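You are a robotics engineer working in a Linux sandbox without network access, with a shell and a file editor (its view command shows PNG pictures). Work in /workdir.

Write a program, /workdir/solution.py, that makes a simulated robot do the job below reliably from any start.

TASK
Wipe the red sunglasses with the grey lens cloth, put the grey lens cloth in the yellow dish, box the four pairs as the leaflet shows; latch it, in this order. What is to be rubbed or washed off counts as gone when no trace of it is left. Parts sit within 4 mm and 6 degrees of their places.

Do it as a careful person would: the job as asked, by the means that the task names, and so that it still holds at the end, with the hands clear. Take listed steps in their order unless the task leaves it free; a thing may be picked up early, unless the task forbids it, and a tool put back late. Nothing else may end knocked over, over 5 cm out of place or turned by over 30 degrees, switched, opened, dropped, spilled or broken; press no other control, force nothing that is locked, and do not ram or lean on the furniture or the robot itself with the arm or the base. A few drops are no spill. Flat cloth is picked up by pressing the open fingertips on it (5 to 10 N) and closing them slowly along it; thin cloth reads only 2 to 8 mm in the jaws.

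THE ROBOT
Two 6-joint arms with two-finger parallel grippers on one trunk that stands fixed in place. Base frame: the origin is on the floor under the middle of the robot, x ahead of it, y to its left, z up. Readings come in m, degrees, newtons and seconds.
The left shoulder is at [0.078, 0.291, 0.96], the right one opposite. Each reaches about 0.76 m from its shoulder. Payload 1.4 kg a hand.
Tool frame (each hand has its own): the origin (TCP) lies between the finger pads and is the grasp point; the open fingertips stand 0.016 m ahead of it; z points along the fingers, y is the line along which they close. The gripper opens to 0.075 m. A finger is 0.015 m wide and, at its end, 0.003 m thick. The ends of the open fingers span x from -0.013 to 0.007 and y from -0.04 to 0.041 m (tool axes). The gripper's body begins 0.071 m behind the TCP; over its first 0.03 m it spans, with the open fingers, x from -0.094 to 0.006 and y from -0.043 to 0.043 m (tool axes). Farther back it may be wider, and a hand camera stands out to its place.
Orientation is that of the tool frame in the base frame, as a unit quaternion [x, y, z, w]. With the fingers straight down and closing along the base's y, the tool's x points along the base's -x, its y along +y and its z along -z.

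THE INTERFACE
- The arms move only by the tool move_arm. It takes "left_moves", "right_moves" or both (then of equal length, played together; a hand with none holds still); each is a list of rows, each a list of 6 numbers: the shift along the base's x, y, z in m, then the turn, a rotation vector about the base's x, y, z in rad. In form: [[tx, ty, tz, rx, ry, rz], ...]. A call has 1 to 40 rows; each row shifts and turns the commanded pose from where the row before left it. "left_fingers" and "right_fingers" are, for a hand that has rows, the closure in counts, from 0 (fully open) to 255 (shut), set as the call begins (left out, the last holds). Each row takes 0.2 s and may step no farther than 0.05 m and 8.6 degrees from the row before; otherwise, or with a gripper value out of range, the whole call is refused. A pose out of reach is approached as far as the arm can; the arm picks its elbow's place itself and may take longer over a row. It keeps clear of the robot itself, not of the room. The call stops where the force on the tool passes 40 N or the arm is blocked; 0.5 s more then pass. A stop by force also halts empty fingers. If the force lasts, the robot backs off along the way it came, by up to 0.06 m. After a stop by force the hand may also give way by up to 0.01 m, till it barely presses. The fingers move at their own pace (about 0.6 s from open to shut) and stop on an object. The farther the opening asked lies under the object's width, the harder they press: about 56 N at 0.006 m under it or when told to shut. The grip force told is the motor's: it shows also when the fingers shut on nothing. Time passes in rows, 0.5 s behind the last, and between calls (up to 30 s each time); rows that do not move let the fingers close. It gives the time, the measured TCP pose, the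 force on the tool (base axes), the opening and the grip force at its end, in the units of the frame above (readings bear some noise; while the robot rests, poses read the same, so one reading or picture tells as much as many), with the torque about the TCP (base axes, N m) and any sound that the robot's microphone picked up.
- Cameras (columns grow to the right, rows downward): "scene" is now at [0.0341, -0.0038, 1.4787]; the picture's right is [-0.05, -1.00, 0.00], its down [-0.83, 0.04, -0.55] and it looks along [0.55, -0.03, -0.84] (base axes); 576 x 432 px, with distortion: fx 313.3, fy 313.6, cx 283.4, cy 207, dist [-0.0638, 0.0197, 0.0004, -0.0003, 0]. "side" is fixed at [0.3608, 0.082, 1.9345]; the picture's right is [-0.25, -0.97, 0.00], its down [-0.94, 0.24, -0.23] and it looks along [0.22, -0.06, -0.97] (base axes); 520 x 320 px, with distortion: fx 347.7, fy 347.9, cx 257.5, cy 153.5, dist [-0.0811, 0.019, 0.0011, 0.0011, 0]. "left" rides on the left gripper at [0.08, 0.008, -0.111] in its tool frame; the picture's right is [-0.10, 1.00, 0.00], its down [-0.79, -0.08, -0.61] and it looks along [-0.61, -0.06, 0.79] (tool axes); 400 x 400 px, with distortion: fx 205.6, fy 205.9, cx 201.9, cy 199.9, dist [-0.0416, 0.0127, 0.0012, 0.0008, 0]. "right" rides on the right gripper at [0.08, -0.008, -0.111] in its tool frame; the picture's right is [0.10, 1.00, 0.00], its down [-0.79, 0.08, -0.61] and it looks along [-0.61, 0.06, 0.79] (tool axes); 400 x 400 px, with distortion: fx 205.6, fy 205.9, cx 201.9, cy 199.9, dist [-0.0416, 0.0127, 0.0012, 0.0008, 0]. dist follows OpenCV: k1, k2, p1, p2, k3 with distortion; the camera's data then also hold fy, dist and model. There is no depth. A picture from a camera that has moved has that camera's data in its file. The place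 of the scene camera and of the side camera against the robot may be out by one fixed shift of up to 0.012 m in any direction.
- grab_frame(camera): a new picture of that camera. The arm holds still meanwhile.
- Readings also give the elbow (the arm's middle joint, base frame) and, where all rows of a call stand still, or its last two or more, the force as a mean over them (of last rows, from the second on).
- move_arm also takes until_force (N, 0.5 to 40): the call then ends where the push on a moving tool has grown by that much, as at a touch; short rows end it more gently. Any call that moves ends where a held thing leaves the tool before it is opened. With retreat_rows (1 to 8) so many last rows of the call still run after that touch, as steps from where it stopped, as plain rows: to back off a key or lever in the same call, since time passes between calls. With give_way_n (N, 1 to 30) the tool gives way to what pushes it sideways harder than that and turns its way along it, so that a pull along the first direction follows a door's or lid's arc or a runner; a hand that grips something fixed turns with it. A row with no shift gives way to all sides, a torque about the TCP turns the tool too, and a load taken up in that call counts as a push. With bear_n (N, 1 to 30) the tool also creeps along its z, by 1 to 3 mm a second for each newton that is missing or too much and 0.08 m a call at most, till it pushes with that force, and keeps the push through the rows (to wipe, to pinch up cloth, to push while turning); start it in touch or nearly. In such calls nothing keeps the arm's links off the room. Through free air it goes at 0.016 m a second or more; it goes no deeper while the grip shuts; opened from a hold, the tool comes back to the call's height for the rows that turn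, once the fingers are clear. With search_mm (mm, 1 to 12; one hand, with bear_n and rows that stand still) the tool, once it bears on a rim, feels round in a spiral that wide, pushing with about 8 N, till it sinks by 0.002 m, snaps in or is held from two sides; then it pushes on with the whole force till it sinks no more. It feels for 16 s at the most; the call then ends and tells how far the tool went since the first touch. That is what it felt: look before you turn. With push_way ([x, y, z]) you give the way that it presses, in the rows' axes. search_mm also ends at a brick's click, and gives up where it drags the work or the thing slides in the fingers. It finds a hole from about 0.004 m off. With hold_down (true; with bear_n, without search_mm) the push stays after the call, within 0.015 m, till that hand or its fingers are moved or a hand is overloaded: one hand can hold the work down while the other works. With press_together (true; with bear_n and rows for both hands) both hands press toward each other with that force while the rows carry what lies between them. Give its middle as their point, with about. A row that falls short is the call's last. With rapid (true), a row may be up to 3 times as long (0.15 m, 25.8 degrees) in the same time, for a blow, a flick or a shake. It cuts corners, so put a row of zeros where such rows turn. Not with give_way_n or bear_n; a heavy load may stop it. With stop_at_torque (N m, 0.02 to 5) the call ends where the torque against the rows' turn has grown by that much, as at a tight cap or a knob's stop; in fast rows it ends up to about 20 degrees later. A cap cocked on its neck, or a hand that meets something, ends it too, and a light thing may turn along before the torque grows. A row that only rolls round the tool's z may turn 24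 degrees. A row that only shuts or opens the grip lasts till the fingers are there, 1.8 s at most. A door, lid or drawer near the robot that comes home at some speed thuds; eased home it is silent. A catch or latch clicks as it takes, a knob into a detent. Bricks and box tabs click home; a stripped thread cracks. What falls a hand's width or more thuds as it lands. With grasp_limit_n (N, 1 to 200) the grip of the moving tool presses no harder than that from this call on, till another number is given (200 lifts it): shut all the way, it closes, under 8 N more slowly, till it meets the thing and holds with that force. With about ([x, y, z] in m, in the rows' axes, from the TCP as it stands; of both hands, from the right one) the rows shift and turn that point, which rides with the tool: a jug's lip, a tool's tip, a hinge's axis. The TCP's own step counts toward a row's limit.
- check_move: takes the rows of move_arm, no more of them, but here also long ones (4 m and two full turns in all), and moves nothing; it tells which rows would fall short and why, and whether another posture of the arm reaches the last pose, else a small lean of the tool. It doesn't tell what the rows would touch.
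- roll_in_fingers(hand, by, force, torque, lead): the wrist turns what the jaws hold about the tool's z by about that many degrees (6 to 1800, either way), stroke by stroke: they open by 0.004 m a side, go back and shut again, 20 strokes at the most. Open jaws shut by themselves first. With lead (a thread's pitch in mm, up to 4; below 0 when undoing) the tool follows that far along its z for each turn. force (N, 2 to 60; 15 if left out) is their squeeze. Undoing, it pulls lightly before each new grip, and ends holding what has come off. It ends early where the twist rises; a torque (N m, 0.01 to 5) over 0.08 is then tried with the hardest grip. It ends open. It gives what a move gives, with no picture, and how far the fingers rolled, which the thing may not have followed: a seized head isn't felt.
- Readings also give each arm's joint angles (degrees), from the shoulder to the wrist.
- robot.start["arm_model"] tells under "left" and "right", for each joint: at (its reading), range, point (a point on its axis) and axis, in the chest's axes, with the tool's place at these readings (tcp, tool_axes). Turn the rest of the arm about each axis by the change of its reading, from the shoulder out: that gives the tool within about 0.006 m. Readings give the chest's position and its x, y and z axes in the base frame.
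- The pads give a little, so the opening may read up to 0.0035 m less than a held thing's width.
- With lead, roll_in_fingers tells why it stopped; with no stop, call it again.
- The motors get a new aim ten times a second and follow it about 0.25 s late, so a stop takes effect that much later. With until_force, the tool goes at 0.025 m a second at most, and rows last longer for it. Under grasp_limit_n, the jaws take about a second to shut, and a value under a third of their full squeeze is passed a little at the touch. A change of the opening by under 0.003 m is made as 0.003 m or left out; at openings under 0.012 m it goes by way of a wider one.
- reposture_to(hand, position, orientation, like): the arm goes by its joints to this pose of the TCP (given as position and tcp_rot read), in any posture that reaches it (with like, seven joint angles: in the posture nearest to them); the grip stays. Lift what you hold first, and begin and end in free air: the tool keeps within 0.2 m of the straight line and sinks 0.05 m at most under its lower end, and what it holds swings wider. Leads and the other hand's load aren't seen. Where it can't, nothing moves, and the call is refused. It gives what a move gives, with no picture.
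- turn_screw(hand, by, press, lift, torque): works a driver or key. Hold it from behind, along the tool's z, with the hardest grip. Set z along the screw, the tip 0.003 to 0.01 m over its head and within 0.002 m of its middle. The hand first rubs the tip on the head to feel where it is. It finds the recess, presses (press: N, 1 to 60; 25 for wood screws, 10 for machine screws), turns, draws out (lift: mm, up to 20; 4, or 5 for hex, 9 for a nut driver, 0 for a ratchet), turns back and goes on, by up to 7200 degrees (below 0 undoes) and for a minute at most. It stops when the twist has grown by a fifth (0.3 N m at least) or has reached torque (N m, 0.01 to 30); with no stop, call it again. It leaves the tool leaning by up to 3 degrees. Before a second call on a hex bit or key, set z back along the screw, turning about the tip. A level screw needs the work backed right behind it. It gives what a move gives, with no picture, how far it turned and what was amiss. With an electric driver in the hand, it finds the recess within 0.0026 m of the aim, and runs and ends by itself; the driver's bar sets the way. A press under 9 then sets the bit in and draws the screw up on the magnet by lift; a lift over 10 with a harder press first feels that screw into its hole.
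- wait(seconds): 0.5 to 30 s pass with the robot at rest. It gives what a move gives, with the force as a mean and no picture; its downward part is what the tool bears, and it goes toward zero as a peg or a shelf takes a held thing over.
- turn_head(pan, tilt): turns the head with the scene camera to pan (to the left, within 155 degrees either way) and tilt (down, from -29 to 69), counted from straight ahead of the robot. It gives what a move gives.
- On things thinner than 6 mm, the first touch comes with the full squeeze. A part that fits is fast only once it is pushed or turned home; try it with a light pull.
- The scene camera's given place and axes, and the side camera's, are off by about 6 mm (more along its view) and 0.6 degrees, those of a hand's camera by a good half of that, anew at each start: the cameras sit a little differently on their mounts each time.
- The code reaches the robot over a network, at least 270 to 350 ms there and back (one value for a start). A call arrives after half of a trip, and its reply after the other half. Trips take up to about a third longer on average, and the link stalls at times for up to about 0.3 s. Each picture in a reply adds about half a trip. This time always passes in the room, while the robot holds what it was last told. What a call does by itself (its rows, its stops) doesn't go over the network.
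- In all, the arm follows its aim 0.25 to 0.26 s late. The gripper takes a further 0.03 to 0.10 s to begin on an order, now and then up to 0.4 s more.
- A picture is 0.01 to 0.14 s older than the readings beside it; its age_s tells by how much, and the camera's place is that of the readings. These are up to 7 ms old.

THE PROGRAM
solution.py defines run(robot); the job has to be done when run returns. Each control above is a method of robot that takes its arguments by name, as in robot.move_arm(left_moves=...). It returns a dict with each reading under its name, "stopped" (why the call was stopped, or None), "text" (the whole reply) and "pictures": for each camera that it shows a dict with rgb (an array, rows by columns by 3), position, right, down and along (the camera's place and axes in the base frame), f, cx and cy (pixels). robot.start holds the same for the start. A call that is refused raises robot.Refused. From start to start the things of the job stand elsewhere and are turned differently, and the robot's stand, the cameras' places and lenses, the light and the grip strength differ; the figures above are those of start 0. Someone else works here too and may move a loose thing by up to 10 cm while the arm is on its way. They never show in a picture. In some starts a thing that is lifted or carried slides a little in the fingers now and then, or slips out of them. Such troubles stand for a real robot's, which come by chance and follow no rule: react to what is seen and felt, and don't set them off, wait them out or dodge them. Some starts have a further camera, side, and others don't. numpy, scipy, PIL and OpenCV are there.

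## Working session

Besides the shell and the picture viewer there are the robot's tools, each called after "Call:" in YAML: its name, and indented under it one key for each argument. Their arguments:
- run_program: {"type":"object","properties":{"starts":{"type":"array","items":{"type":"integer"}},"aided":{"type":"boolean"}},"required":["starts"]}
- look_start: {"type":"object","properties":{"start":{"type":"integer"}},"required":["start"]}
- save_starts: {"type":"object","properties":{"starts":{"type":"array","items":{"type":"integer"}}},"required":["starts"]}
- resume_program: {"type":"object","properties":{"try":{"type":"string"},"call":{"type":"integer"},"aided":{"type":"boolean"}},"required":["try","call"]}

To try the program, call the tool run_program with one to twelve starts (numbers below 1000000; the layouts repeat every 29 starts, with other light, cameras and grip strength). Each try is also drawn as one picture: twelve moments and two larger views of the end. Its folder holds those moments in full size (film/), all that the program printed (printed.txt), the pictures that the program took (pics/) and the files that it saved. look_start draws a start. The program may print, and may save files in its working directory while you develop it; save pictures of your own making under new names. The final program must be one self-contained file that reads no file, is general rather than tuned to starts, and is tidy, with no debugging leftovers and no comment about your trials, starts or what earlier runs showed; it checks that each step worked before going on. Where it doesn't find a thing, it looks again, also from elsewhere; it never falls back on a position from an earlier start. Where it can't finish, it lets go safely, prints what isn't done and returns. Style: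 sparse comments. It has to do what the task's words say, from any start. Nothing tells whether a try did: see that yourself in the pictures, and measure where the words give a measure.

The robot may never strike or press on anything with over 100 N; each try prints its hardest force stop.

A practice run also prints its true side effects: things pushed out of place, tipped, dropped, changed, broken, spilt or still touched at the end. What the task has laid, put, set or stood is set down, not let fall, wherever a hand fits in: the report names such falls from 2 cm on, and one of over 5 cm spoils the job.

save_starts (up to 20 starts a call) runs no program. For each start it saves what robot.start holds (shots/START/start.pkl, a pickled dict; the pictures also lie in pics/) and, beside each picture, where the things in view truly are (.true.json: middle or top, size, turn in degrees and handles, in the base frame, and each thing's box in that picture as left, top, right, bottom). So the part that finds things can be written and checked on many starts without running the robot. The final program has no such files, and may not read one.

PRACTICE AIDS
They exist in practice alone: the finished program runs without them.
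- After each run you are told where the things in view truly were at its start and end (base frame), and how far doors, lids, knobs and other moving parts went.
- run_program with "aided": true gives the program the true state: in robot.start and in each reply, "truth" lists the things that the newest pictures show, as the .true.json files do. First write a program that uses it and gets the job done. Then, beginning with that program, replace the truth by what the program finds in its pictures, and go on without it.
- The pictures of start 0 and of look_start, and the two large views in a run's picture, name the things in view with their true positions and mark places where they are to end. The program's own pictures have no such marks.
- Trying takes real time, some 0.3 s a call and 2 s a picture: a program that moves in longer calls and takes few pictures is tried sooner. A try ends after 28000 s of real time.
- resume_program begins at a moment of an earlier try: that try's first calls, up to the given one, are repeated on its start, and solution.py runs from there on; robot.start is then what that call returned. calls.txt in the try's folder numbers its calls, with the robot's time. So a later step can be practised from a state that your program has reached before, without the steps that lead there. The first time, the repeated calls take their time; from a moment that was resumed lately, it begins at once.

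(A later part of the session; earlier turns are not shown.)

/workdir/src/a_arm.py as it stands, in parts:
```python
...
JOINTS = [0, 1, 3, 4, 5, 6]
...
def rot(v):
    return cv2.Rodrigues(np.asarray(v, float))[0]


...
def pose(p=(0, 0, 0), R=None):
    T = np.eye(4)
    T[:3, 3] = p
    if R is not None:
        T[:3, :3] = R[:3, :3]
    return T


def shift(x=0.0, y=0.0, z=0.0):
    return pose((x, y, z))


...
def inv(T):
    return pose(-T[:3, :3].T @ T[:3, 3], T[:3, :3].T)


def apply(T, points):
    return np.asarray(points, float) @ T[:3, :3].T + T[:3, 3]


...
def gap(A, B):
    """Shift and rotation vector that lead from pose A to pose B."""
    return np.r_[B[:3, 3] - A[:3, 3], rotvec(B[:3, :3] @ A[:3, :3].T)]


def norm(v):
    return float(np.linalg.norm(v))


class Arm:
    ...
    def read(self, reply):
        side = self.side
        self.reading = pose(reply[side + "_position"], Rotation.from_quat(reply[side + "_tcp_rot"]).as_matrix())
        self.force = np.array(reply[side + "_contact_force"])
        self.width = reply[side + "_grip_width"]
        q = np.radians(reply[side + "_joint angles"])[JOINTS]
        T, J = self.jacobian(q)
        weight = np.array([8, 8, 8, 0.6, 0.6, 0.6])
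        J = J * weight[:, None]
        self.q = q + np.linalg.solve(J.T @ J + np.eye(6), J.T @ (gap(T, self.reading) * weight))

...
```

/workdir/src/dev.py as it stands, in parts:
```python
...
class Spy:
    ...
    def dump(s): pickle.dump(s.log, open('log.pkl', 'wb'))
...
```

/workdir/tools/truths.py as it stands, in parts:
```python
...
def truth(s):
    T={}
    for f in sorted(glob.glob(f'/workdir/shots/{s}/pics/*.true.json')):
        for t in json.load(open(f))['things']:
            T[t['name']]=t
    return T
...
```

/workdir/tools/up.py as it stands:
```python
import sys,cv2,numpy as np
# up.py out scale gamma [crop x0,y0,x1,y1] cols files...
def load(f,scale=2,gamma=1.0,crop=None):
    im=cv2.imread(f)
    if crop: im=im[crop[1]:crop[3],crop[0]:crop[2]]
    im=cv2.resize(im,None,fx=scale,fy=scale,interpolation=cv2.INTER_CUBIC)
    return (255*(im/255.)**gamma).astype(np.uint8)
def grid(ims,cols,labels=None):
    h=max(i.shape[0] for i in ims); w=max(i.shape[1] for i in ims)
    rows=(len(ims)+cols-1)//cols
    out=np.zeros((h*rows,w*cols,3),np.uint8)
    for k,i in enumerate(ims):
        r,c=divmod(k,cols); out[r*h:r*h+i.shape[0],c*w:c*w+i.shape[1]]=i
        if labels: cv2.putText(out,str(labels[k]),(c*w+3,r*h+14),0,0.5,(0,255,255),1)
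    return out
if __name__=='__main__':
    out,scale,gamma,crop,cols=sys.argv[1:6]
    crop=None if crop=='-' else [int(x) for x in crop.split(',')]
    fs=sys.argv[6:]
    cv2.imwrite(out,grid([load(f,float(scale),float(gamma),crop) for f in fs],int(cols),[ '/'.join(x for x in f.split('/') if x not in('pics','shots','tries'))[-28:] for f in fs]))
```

View /workdir/runs/016_start1/film.png

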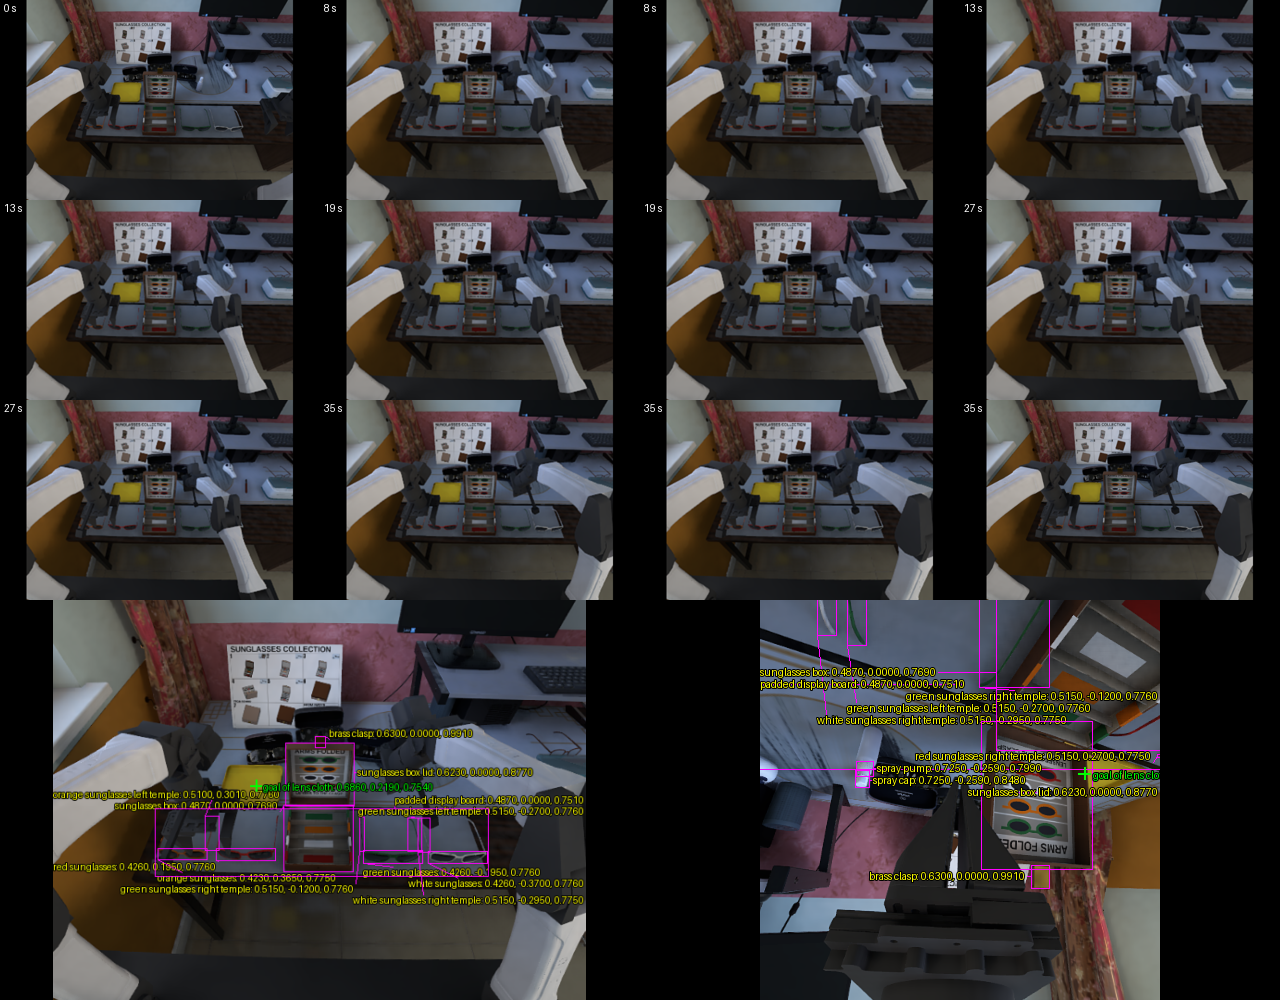

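```bash
cd /workdir
cat runs/016_start*/out.txt; python3 tools/up.py v/a.png 1 0.7 - 4 runs/012_start13/p*_left.png
```

```text
   8 [ 0.6953 -0.2036  0.7612] [-4.8 -1.1  8.5] [ 0.6955 -0.2049  0.761 ] [-4.2 -1.3  7.7] 0.0014
0.0014
   11 [ 0.6996 -0.1656  0.7696] [ 1.6 -0.6  8. ] [ 0.7002 -0.1672  0.7693] [-0.2 -0.7  6.9] 0.0019
0.0019
   9 [ 0.7015 -0.1302  0.7655] [ 3.5  0.2 10.8] [ 0.7031 -0.132   0.7652] [-5.8 -1.6  9.8] 0.0014
0.0014
```

View /workdir/v/a.png

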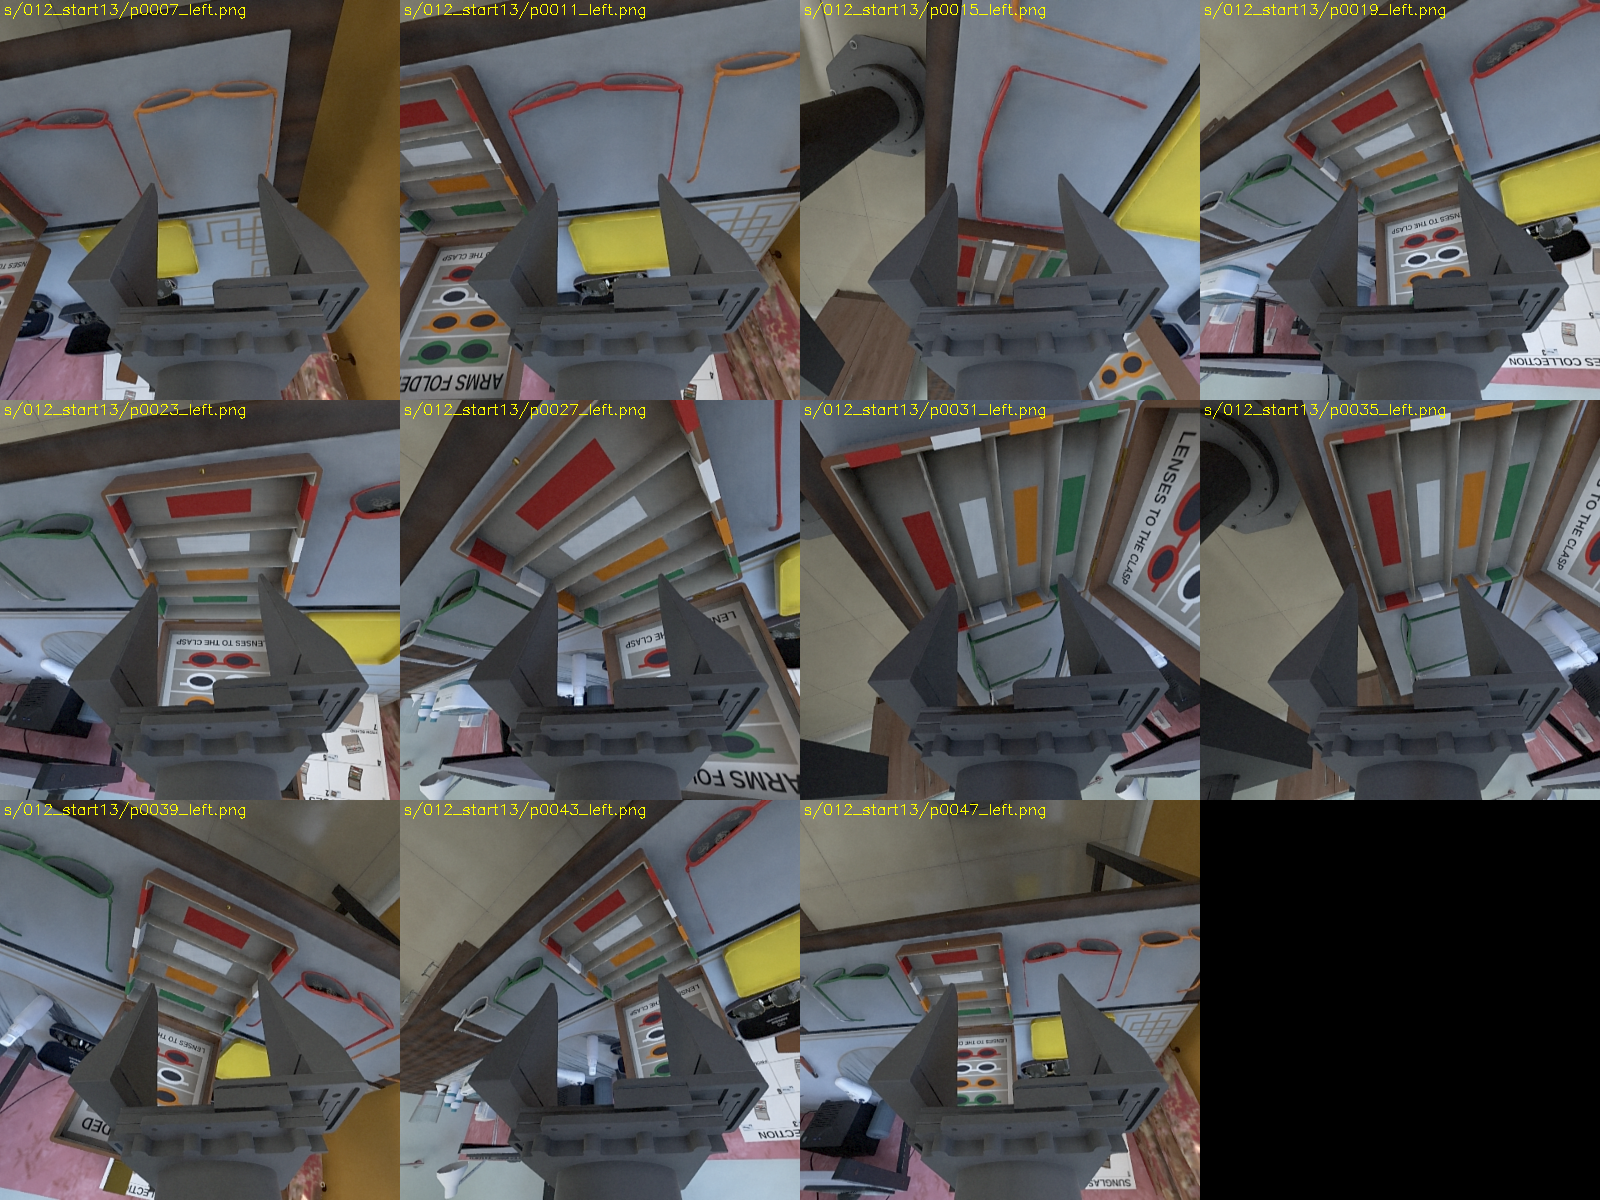

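```bash
cd /workdir && python3 tools/up.py v/a.png 3.5 0.7 0,0,400,260 1 runs/012_start13/p0031_left.png && python3 tools/up.py v/b.png 4.5 0.7 80,30,400,260 1 runs/012_start13/p0023_left.png && python3 - <<'E'
import pickle,numpy as np
s=pickle.load(open('shots/0/start.pkl','rb'))
print(s['arm_model']['left'])
print({k:v for k,v in s['pictures']['left'].items() if k!='rgb'})
E
```

```text
{'at': [26.02, 6.87, 0.0, 91.02, 81.55, 90.36, 25.27], 'range': [[-148.0, 173.0], [-88.0, 118.0], [0.0, 0.0], [2.0, 175.0], [-88.0, 88.0], [2.0, 178.0], [-118.0, 118.0]], 'point': [[0.06, 0.3, -0.0409], [0.078, 0.2912, 0.0], [0.078, 0.2912, 0.0], [0.1063, 0.2774, 0.2621], [0.3318, 0.1673, 0.2879], [0.368, 0.1497, 0.2143], [0.3329, 0.167, 0.1786]], 'axis': [[0.0, 0.0, -1.0], [0.4386, 0.8987, 0.0], [0.0, 0.0, 0.0], [0.4386, 0.8987, 0.0], [0.4386, 0.8987, 0.0], [0.8986, -0.4386, 0.0098], [-0.0116, -0.0014, 0.9999]], 'slides': [False, False, False, False, False, False, False], 'tcp': [0.2904, 0.1678, 0.0471], 'tool_axes': [[-0.9998, 0.0131, -0.0116], [0.0131, 0.9999, 0.0016], [0.0116, 0.0014, -0.9999]]}
{'position': array([0.2086, 0.1769, 1.1181]), 'right': array([0.1115, 0.9938, 0.002 ]), 'down': array([ 0.7789, -0.0886,  0.621 ]), 'along': array([ 0.6172, -0.0677, -0.7838]), 'f': 205.6, 'cx': 201.9, 'cy': 199.9, 'fy': 205.9, 'dist': array([-0.0416,  0.0127,  0.0012,  0.0008,  0.    ]), 'model': 'radial', 'age_s': 0.019}
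```

View /workdir/v/a.png

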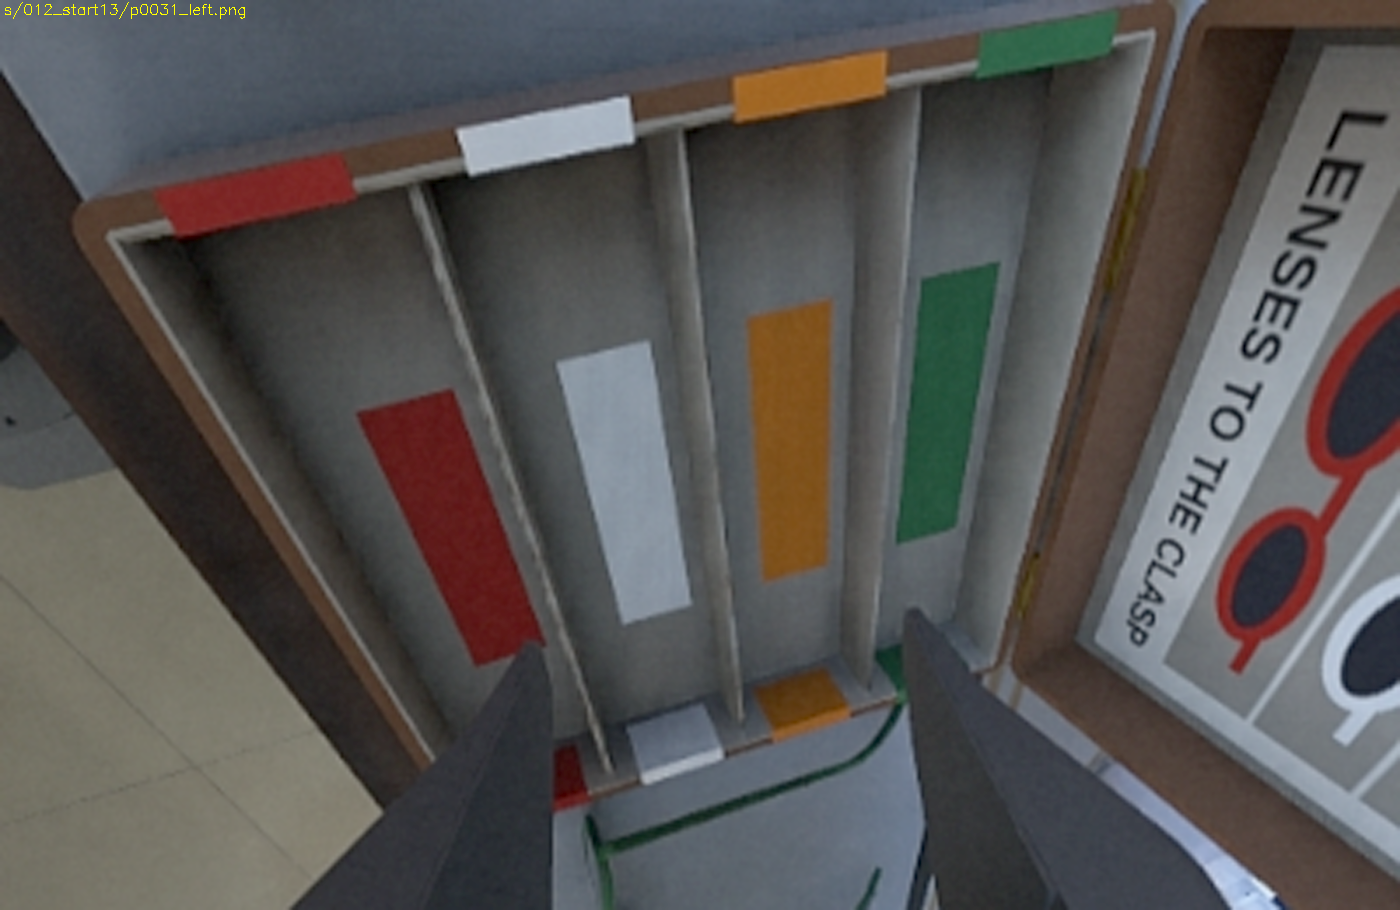

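View /workdir/v/b.png

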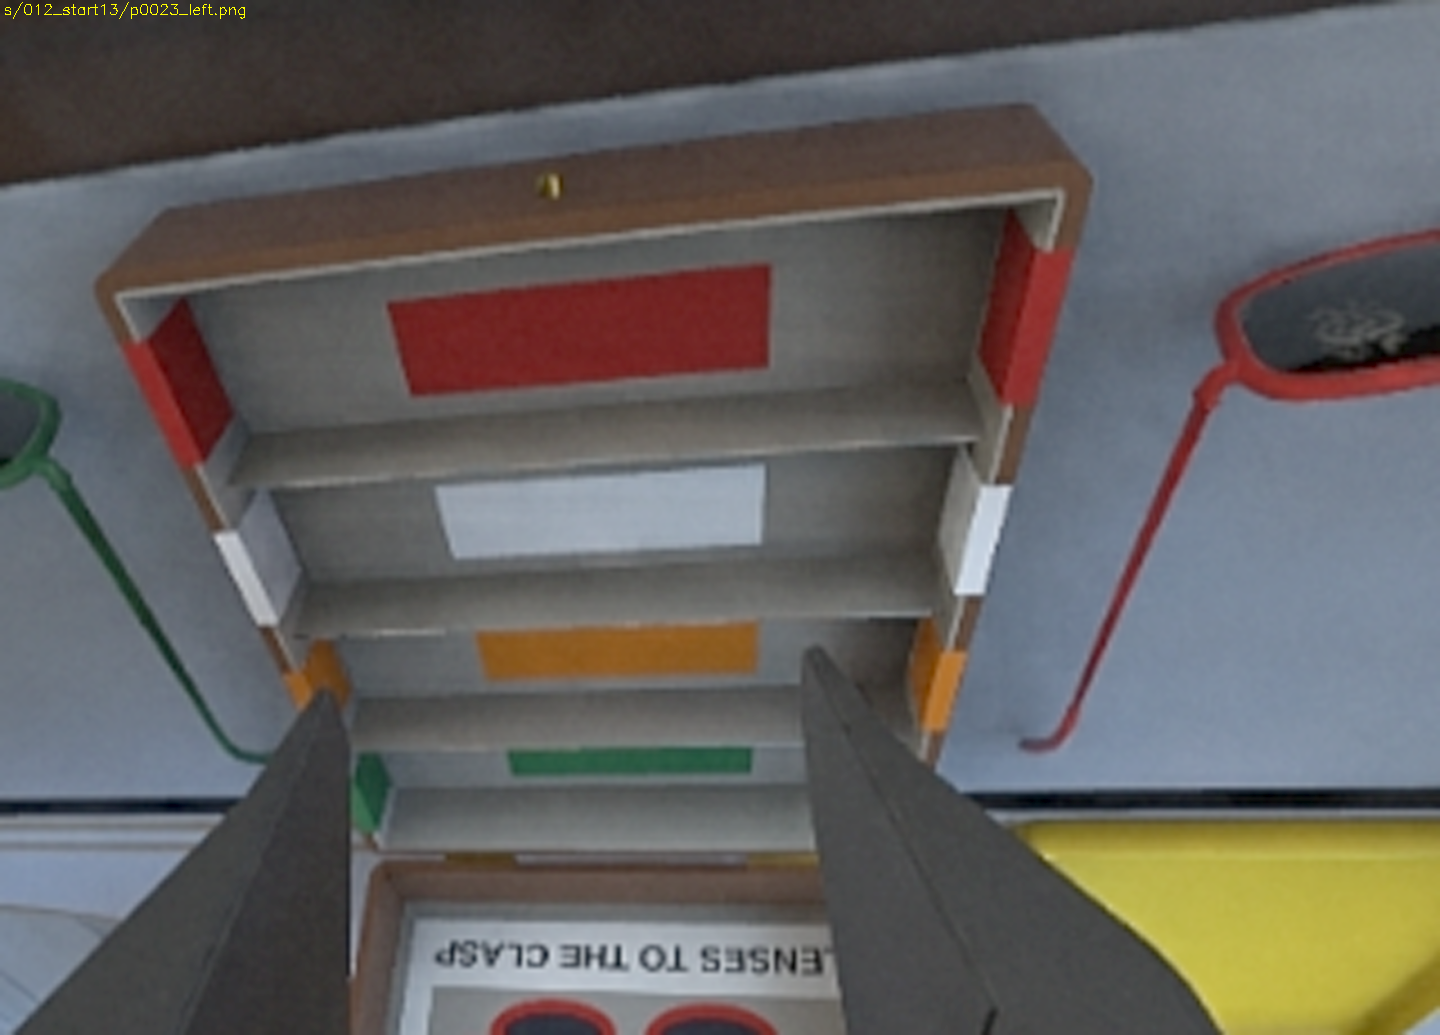

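```bash
cd /workdir && python3 tools/up.py v/a.png 0.5 1 - 8 $(for i in $(seq 0 39); do echo shots/$i/pics/*left.png; done); python3 - <<'E'
import pickle,numpy as np,cv2
for i in range(0,40,3):
    s=pickle.load(open(f'/workdir/shots/{i}/start.pkl','rb'))
    o=[]
    for c in ('left','right','scene'):
        p=s['pictures'][c]; g=p['rgb'].astype(np.float32)
        n=np.median(np.abs(g-cv2.blur(g,(3,3))))*1.5
        o.append('%s f%.0f med%s n%.1f'%(c,p['f'],np.median(g.reshape(-1,3),0).astype(int),n))
    print(i,*o)
E
```

```text
0 left f206 med[63 50 45] n2.3 right f206 med[56 46 42] n1.8 scene f313 med[47 39 36] n2.2
3 left f206 med[58 48 40] n1.3 right f206 med[62 52 47] n2.2 scene f243 med[68 55 48] n2.2
6 left f206 med[70 57 49] n0.8 right f206 med[58 49 43] n0.8 scene f280 med[56 44 39] n1.0
9 left f206 med[59 50 46] n0.8 right f206 med[73 58 53] n1.2 scene f290 med[50 43 40] n1.0
12 left f206 med[59 50 45] n1.5 right f206 med[46 40 39] n2.5 scene f238 med[63 48 42] n2.2
15 left f206 med[67 61 59] n1.8 right f206 med[43 42 44] n0.8 scene f264 med[53 45 45] n1.3
18 left f206 med[63 52 49] n2.0 right f206 med[56 54 53] n1.0 scene f314 med[61 53 50] n1.5
21 left f206 med[71 56 53] n1.0 right f206 med[55 47 44] n0.8 scene f327 med[40 34 33] n1.0
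24 left f206 med[59 50 46] n0.8 right f206 med[62 47 42] n1.0 scene f312 med[59 49 45] n1.7
27 left f206 med[59 53 47] n1.2 right f206 med[54 52 48] n2.0 scene f289 med[52 44 38] n2.3
30 left f206 med[57 50 44] n1.7 right f206 med[52 46 43] n2.2 scene f318 med[48 40 38] n1.0
33 left f206 med[61 52 49] n1.0 right f206 med[55 48 45] n1.8 scene f320 med[47 38 34] n1.0
36 left f206 med[59 52 49] n1.0 right f206 med[53 45 41] n1.8 scene f235 med[61 55 54] n1.5
39 left f206 med[67 55 47] n1.2 right f206 med[55 48 48] n2.0 scene f253 med[66 54 51] n1.0
```

View /workdir/v/a.png

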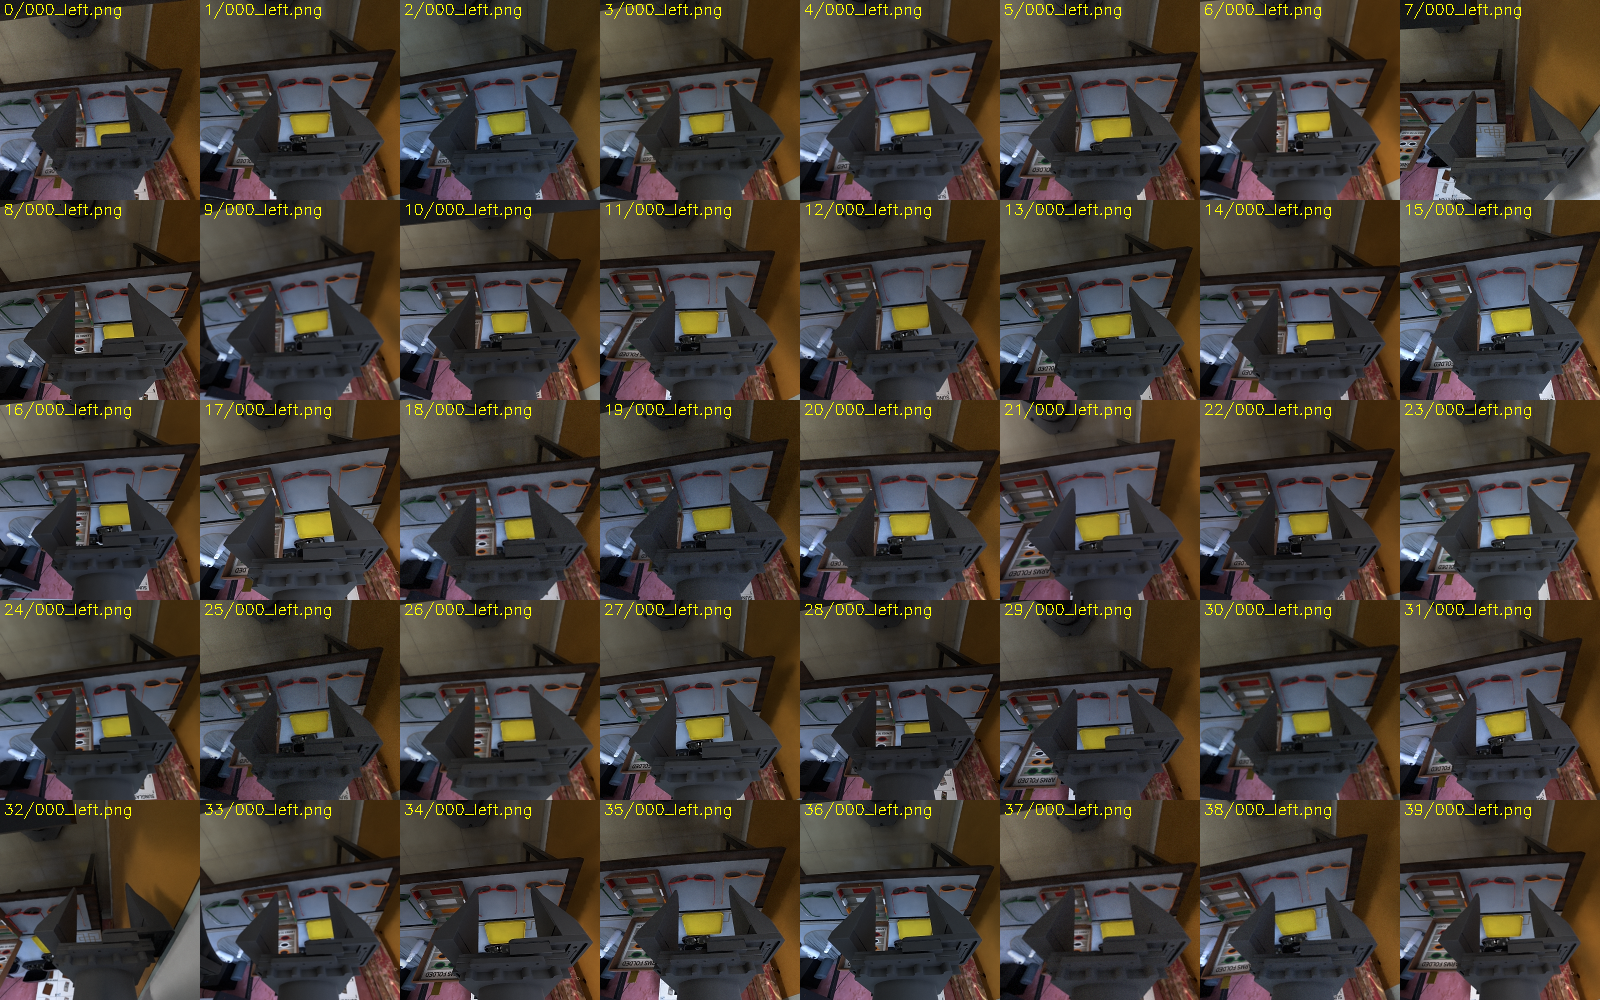

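```bash
cd /workdir && cat > src/b_view.py <<'E'


class View:
    """A picture with its lens; poses passed in are those of a thing in the camera's frame."""

    def __init__(self, picture):
        axes = np.array([picture["right"], picture["down"], picture["along"]]).T
        self.pose = pose(picture["position"], Rotation.from_matrix(axes).as_matrix())
        self.focal = np.array([picture["f"], picture.get("fy", picture["f"])])
        self.centre = np.array([picture["cx"], picture["cy"]])
        self.dist = np.array(picture.get("dist", np.zeros(5)), float)
        self.rgb = cv2.GaussianBlur(np.asarray(picture["rgb"], np.float32), (0, 0), 0.6)
        self.free = np.ones(self.rgb.shape[:2], np.float32)

    def project(self, points):
        depth = np.maximum(points[..., 2], 0.01)
        x, y = np.clip(points[..., 0] / depth, -2, 2), np.clip(points[..., 1] / depth, -2, 2)
        k1, k2, p1, p2, k3 = self.dist
        r = x * x + y * y
        s = 1 + r * (k1 + r * (k2 + r * k3))
        bent = np.stack([x * s + 2 * p1 * x * y + p2 * (r + 2 * x * x), y * s + p1 * (r + 2 * y * y) + 2 * p2 * x * y], -1)
        return bent * self.focal + self.centre

    def rays(self, pixels):
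        flat = ((np.asarray(pixels, float) - self.centre) / self.focal).reshape(-1, 1, 2)
        flat = cv2.undistortPoints(flat, np.eye(3), self.dist)[:, 0]
        return np.c_[flat, np.ones(len(flat))]

    def on_plane(self, pixels, height):
        rays = self.rays(pixels) @ self.pose[:3, :3].T
        return self.pose[:3, 3] + rays * (height - self.pose[2, 3]) / rays[:, 2:]


def sample(image, pixels):
    flat = np.asarray(pixels, np.float32).reshape(-1, pixels.shape[-2], 2)
    values = cv2.remap(image, flat[..., 0], flat[..., 1], cv2.INTER_LINEAR)
    return values.reshape(pixels.shape[:-1] + image.shape[2:])


def unit(v):
    return v / (np.linalg.norm(v, axis=-1, keepdims=True) + 1e-12)


def nudge(v):
    return pose(v[:3], rot(v[3:6]))
E
cat > tools/lib.py <<'E'
import sys,pickle,json,glob
sys.path.insert(0,'/workdir/tools')
for _f in sorted(glob.glob('/workdir/src/?_*.py')): exec(compile(open(_f).read(),_f,'exec'))
from up import grid
np.set_printoptions(precision=4,suppress=True,linewidth=200)
def mm(v): return (np.asarray(v)*1000).round(1)
def fmt(e): return '%s mm %s deg'%(mm(e[:3]),np.degrees(e[3:6]).round(2))
class Fake:
    def __init__(s,start):
        s.start=start
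        if 'arm_model' not in start: s.start=dict(start,arm_model=pickle.load(open('/workdir/shots/0/start.pkl','rb'))['arm_model'])
def frames(run):
    log=pickle.load(open(f'/workdir/runs/{run}/log.pkl','rb')); last=None; truth={}
    for e in log:
        if 'left_position' in e: last=e
        for t in e.get('truth') or []: truth[t['name']]=dict(t,n=e['n'])
        for c,p in (e.get('pictures') or {}).items():
            yield dict(n=e['n'],cam=c,pic=p,read=last,start=log[0],truth=dict(truth))
def canvas(rgb,s=2,g=0.7):
    im=cv2.resize(np.clip(rgb,0,255).astype(np.uint8)[:,:,::-1],None,fx=s,fy=s,interpolation=cv2.INTER_CUBIC)
    return (255*(im/255.)**g).astype(np.uint8)
def dots(im,uv,s=2,col=(0,255,0),r=0):
    for u,v in np.reshape(uv,(-1,2)):
        if np.isfinite(u+v) and abs(u)+abs(v)<1e4: cv2.circle(im,(int((u+.5)*s),int((v+.5)*s)),r,col,-1)
E
cat > tools/boxcal.py <<'E'
from lib import *
NAMES='pitch lx ly floor tab wall liner div x0'.split()
G0=np.array([0.046,0.012,0.04,0.004,0.013,0.0045,0.0057,0.025,0.0])
CH={'red':[1,-1,0],'white':[0,0,1],'orange':[0.5,0.5,-1],'green':[-1,1,0],'brown':[0.9,0,-1],'lum':[0,.5,.5]}
def model(g):
    pitch,lx,ly,floor,tab,wall,liner,div,x0=g
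    X,Y,H=0.0965,0.088,0.031
    E=[]
    def seg(a,b,inw,c,n):
        for s in (np.arange(n)+.8)/(n+.6): E.append(np.r_[np.array(a)*(1-s)+np.array(b)*s,unit(np.subtract(b,a)),inw,CH[c]])
    for i,c in enumerate(['red','white','orange','green']):
        x=(i-1.5)*pitch+x0
        for s in (-1,1):
            seg([x+s*lx,-ly,floor],[x+s*lx,ly,floor],[-s,0,0],c,10)
            seg([x-lx,s*ly,floor],[x+lx,s*ly,floor],[0,-s,0],c,5)
            seg([x-tab,s*Y,H],[x+tab,s*Y,H],[0,-s,0],c,4)
            for t in (-1,1): seg([x+t*tab,s*Y,H],[x+t*tab,s*(Y-liner),H],[-t,0,0],c,2)
    for s in (-1,):
        seg([s*(X-wall),-Y+.008,H],[s*(X-wall),Y-.008,H],[s,0,0],'brown',16)
        seg([s*X,-Y+.008,0],[s*X,Y-.008,0],[0,0,1],'brown',16)
    E=np.array(E)
    B=[[-X,-Y,0,-X+liner,Y,H],[X-liner,-Y,0,X,Y,H],[-X,-Y,0,X,-Y+liner,H],[-X,Y-liner,0,X,Y,H]]+[[k*pitch-.001,-Y,0,k*pitch+.001,Y,div] for k in(-1,0,1)]
    return E,np.array(B)
def seen(P,eye,B):
    d=eye-P; P=P+unit(d)*0.0005
    t=(B.reshape(-1,2,3)[None]-P[:,None,None])/(d[:,None,None]+1e-12)
    a,b=t.min(2).max(-1),t.max(2).min(-1)
    return ~((a<b)&(b>0)).any(1)
def handmask(side):
    m=np.ones((400,400),np.float32)
    pl=np.array([[150,165],[165,180],[167,275],[250,270],[248,165],[270,162],[330,215],[385,290],[330,400],[100,400],[58,285],[100,225]])
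    if side=='right': pl[:,0]=403-pl[:,0]
    cv2.fillPoly(m,[pl],0); return m
def measure(v,T,E,B,reach):
    P=apply(T,E[:,:3]); uv=v.project(P)
    t=unit(v.project(apply(T,E[:,:3]+.001*E[:,3:6]))-uv); n=np.c_[-t[:,1],t[:,0]]
    side=((v.project(apply(T,E[:,:3]+.001*E[:,6:9]))-uv)*n).sum(1); n*=np.sign(side)[:,None]
    o=np.arange(-reach-1,reach+1.01,.5)
    px=uv[:,None]+o[None,:,None]*n[:,None]
    c=(sample(v.rgb,px)*E[:,None,9:12]).sum(-1); f=sample(v.free,px)>.99
    g=(c[:,4:]-c[:,:-4])*(f[:,4:]&f[:,:-4]); o=o[2:-2]
    k=np.clip(g.argmax(1),1,len(o)-2); r=np.arange(len(k))
    a,b,c=g[r,k-1],g[r,k],g[r,k+1]
    off=o[k]+.25*(a-c)/np.minimum(a-2*b+c,-1e-6)
    eye=inv(T)[:3,3]
    ok=(b>5)&(b>=a)&(b>=c)&(a>0)&(c>0)&seen(E[:,:3],eye,B)&((E[:,2]>.02)|(E[:,2]<.001)|(seen(E[:,:3]-.002*E[:,6:9],eye,B)&seen(E[:,:3]+.002*E[:,6:9],eye,B)))
    return ok,uv+off[:,None]*n,n
def coarse(v,T,E,B):
    ok=seen(E[:,:3],inv(T)[:3,3],B); E=E[ok]
    im=cv2.GaussianBlur(v.rgb,(0,0),1.5)
    a=np.radians(np.arange(-8,8.1,.8)); R=Rotation.from_rotvec(np.stack(np.meshgrid(a,a,a[::2]),-1).reshape(-1,3)).as_matrix()
    s=0
    pi=v.project(np.einsum('kij,nj->kni',R,apply(T,E[:,:3]+.004*E[:,6:9]))); po=v.project(np.einsum('kij,nj->kni',R,apply(T,E[:,:3]-.004*E[:,6:9])))
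    s=np.clip(((sample(im,pi)-sample(im,po))*E[:,9:]).sum(-1),-25,25)*sample(v.free,pi)*sample(v.free,po)
    return pose(R=R[s.sum(1).argmax()])@T
def track(v,T,E,B,reaches=(8,5,3,2,2)):
    for reach in reaches:
        ok,m,n=measure(v,T,E,B,reach)
        if ok.sum()<20: return T,0,9,None
        f=lambda x:((v.project(apply(T@nudge(x),E[ok,:3]))-m[ok])*n[ok]).sum(1)
        r=least_squares(f,np.zeros(6),loss='cauchy',f_scale=reach/5,x_scale=[.001]*3+[.01]*3); T=T@nudge(r.x)
    return T,(abs(r.fun)<1).sum(),np.median(abs(r.fun)),(ok,m,n)
if __name__=='__main__':
    D=[]
    for run,bx in (('012_start13',0.487),('012_start11',0.437)):
        for f in frames(run):
            if f['cam'] not in('left','right'): continue
            v=View(f['pic']); v.free=handmask(f['cam']); W=shift(bx,0,0.753)
            E,B=model(G0); T=coarse(v,inv(v.pose)@W,E,B)
            D.append(dict(f,v=v,W=W,T=T,run=run))
    g=G0.copy()
    for it in range(3):
        E,B=model(g)
        for d in D: d['T'],d['cnt'],d['res'],d['m']=track(d['v'],d['T'],E,B,(8,5,3,3) if it==0 else (3,2))
        U=[d for d in D if d['cnt']>60 and d['T'][2,3]<0.3]
        def f(x):
            E,_=model(x[:9]); o=[(x[:9]-G0)*300]
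            for i,d in enumerate(U):
                ok,m,n=d['m']; o.append(((d['v'].project(apply(d['T']@nudge(x[9+6*i:15+6*i]),E[ok,:3]))-m[ok])*n[ok]).sum(1))
            return np.concatenate(o)
        r=least_squares(f,np.r_[g,np.zeros(6*len(U))],loss='cauchy',f_scale=.4,x_scale='jac',max_nfev=12); g=r.x[:9]
        print(len(U),dict(zip(NAMES,(g*1000).round(2))),np.median(abs(r.fun)))
    E,B=model(g); ims=[];out=[]
    for d in D:
        d['T'],d['cnt'],d['res'],d['m']=track(d['v'],d['T'],E,B,(3,2))
        C=d['W']@inv(d['T'])
        print(d['run'][-2:],d['n'],d['cam'],d['cnt'],'%.2f'%d['res'],fmt(gap(d['v'].pose,C)),np.array(d['read'][d['cam']+'_joint angles'])[JOINTS].round())
        im=canvas(d['v'].rgb,1); dots(im,d['v'].project(apply(d['T'],E[:,:3])),1); ims.append(im[:300])
        out.append(dict(run=d['run'],n=d['n'],cam=d['cam'],cnt=d['cnt'],C=C,C0=d['v'].pose,read={k:x for k,x in d['read'].items() if k!='pictures'},T=d['T']))
    pickle.dump(out,open('/tmp/boxcal.pkl','wb'))
    cv2.imwrite('v/a.png',grid(ims[:24],5))
E
time python3 tools/boxcal.py
```

```text
27 {'pitch': np.float64(46.61), 'lx': np.float64(11.26), 'ly': np.float64(40.03), 'floor': np.float64(6.73), 'tab': np.float64(14.07), 'wall': np.float64(3.94), 'liner': np.float64(17.27), 'div': np.float64(25.0), 'x0': np.float64(1.11)} 0.19636786674761486
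27 {'pitch': np.float64(46.61), 'lx': np.float64(11.26), 'ly': np.float64(40.03), 'floor': np.float64(6.71), 'tab': np.float64(14.08), 'wall': np.float64(3.94), 'liner': np.float64(6.28), 'div': np.float64(25.0), 'x0': np.float64(1.12)} 0.17852390660585188
27 {'pitch': np.float64(46.3), 'lx': np.float64(11.1), 'ly': np.float64(40.04), 'floor': np.float64(6.42), 'tab': np.float64(14.15), 'wall': np.float64(3.96), 'liner': np.float64(5.7), 'div': np.float64(25.0), 'x0': np.float64(0.66)} 0.17872607601044854
13 0 right 104 0.30 [-3.5 20.7  2.2] mm [-1.36 -1.59 -2.85] deg [44. 17. 80. 82. 91. 43.]
13 0 left 91 0.21 [ 15.2  13.2 -19.9] mm [-1.67  0.92 -3.24] deg [16. 12. 92. 74. 90. 15.]
13 7 left 21 0.09 [ 4.4 18.6 16.2] mm [ 1.17  1.75 -4.24] deg [-8. 36. 78. 60. 90. -8.]
13 11 left 101 0.11 [-9.1 -1.2  1.5] mm [ 1.77 -0.47 -1.85] deg [12. 41. 73. 61. 90. 12.]
13 15 left 66 0.23 [16.5  5.4  5.7] mm [ 1.36  2.09 -4.39] deg [ 20.  37.  86.  57.  90. -50.]
13 19 left 120 0.14 [ 1.5  4.  -5.6] mm [ 0.95 -0.1  -1.7 ] deg [33. 36. 75. 54. 90. 13.]
13 23 left 104 0.22 [ 0.3  0.1 -4.6] mm [ 1.84 -0.3  -1.55] deg [35. 44. 68. 53. 89. 35.]
13 27 left 112 0.12 [-7.4  1.8 -4.5] mm [ 2.35 -1.46 -1.22] deg [36. 49. 69. 42. 90.  6.]
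13 31 left 127 0.11 [-4.1  2.1  1.2] mm [ 2.6  -1.1  -1.31] deg [ 41.  45.  75.  40.  91. -50.]
13 35 left 135 0.10 [-4.7  1.5  0.5] mm [ 2.27 -1.02 -1.53] deg [ 44.  40.  79.  47.  91. -46.]
13 39 left 114 0.14 [-3.7 -4.3 -6.2] mm [ 2.09 -0.88 -1.74] deg [36. 36. 76. 56. 89. 65.]
13 43 left 134 0.13 [-1.7 -0.7 -2.6] mm [ 2.07 -0.99 -1.33] deg [39. 30. 72. 62. 90.  9.]
13 47 left 117 0.22 [ 2.8 -2.   1.3] mm [ 1.95  0.4  -2.17] deg [32. 19. 84. 72. 90. 32.]
13 52 right 0 9.00 [-49.7 -90.4  10.8] mm [7.48 8.07 6.94] deg [-8. 36. 79. 60. 90. -8.]
13 56 right 94 0.24 [-2.2  4.8 12.5] mm [-1.05 -0.75 -2.19] deg [13. 41. 74. 61. 90. 12.]
13 60 right 68 0.29 [-0.6 -2.6 10.8] mm [-0.48 -0.15 -1.05] deg [ 20.  37.  86.  58.  90. -50.]
13 64 right 117 0.26 [-5.3  7.7  1.1] mm [ 0.64 -0.99 -3.18] deg [33. 36. 75. 54. 89. 13.]
13 68 right 109 0.25 [-2.3  7.4  1.5] mm [ 0.52 -0.8  -3.31] deg [35. 44. 68. 53. 89. 35.]
13 72 right 102 0.19 [-9.6  6.8 -0.9] mm [ 0.77 -1.19 -3.23] deg [36. 49. 69. 42. 90.  6.]
13 76 right 126 0.21 [-20.1  -0.5  -0.1] mm [ 0.9  -1.55 -2.99] deg [ 41.  45.  75.  40.  92. -50.]
13 80 right 106 0.34 [-15.2 -12.7 -16.8] mm [ 5.79 -1.98 -3.32] deg [ 44.  40.  79.  47.  91. -46.]
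13 84 right 120 0.25 [-0.1  6.5  3.5] mm [ 0.75 -0.88 -2.96] deg [35. 36. 76. 56. 89. 65.]
13 88 right 138 0.27 [-5.8  9.5  3.2] mm [ 0.69 -0.64 -3.32] deg [39. 30. 73. 62. 90.  8.]
13 92 right 120 0.30 [-0.3 14.   4.2] mm [-0.57 -0.89 -3.06] deg [32. 19. 84. 72. 90. 32.]
11 0 right 114 0.29 [-5.9 19.   3.5] mm [ 1.38 -0.99 -1.75] deg [46. 19. 83. 76. 91. 45.]
11 0 left 117 0.25 [ 9.6  6.  -3.3] mm [-2.23  3.74  2.39] deg [10.  4. 94. 81. 90.  9.]
11 7 left 0 9.00 [-0.  0. -0.] mm [-3.61  2.67  3.04] deg [-9. 25. 95. 54. 90. -9.]
11 11 left 99 0.14 [-1.8  4.3  7.6] mm [-0.92  3.19  2.59] deg [14. 30. 92. 54. 90. 14.]
11 15 left 55 0.16 [21.  15.   4.7] mm [0.4  6.13 0.09] deg [ 23.  27. 101.  51.  90. -48.]
11 19 left 116 0.16 [ 6.8 11.2  0.2] mm [0.23 4.62 2.15] deg [36. 26. 90. 49. 89. 16.]
11 23 left 107 0.21 [ 6.3 11.2  0.5] mm [0.24 4.64 1.84] deg [38. 35. 85. 46. 89. 38.]
11 27 left 100 0.15 [-2.6  9.5  1. ] mm [1.94 3.54 2.12] deg [39. 40. 85. 35. 90.  9.]
11 31 left 118 0.15 [ 0.4 15.5 -6.2] mm [2.06 3.7  2.01] deg [ 45.  37.  89.  34.  91. -46.]
11 35 left 130 0.16 [-1.5 13.3 -4.8] mm [2.01 3.27 2.06] deg [ 49.  32.  91.  42.  91. -41.]
11 39 left 113 0.14 [ 5.8  6.8 -1.2] mm [1.24 3.59 2.2 ] deg [39. 27. 90. 51. 88. 69.]
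11 43 left 126 0.20 [ 6.4 10.5  2.3] mm [1.33 4.42 2.1 ] deg [43. 21. 86. 58. 90. 13.]
11 47 left 111 0.16 [4.2 0.9 6. ] mm [1.84 4.11 2.47] deg [36. 10. 96. 69. 90. 36.]
11 52 right 0 9.00 [-21.    1.8  43.4] mm [-4.95  4.05  6.91] deg [-9. 25. 96. 54. 90. -9.]
11 56 right 99 0.18 [-14.7  10.5  -0.9] mm [ 0.85 -3.4  -1.79] deg [14. 30. 91. 54. 90. 14.]
11 60 right 80 0.18 [-22.1   1.5   1. ] mm [ 1.14 -3.18 -1.76] deg [ 22.  27. 101.  52.  90. -48.]
11 64 right 125 0.18 [-8.3  9.2 -1.4] mm [ 2.54 -1.53 -1.76] deg [36. 26. 90. 49. 89. 16.]
11 68 right 110 0.21 [-6.4  6.1  0.6] mm [ 3.08 -1.48 -1.52] deg [38. 35. 84. 46. 89. 39.]
11 72 right 101 0.14 [-12.7   9.5  -1.6] mm [ 1.86 -1.96 -1.66] deg [39. 40. 85. 35. 90.  9.]
11 76 right 118 0.15 [-23.6   1.8  -2.7] mm [ 2.16 -2.03 -1.76] deg [ 44.  37.  89.  34.  92. -46.]
11 80 right 103 0.25 [-18.5  -7.8 -16.1] mm [ 5.99 -1.83 -1.9 ] deg [ 49.  32.  90.  42.  91. -42.]
11 84 right 121 0.23 [-2.8 12.4  4.9] mm [ 1.83 -1.17 -1.66] deg [39. 27. 90. 51. 89. 69.]
11 88 right 134 0.18 [-13.   12.3  -0.3] mm [ 2.1  -1.83 -1.82] deg [43. 21. 86. 58. 90. 13.]
11 92 right 116 0.25 [-5.1 15.1  3.3] mm [ 1.51 -1.51 -1.59] deg [36. 10. 96. 69. 90. 36.]
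real	1m1.338s
user	1m6.517s
sys	0m1.678s
```

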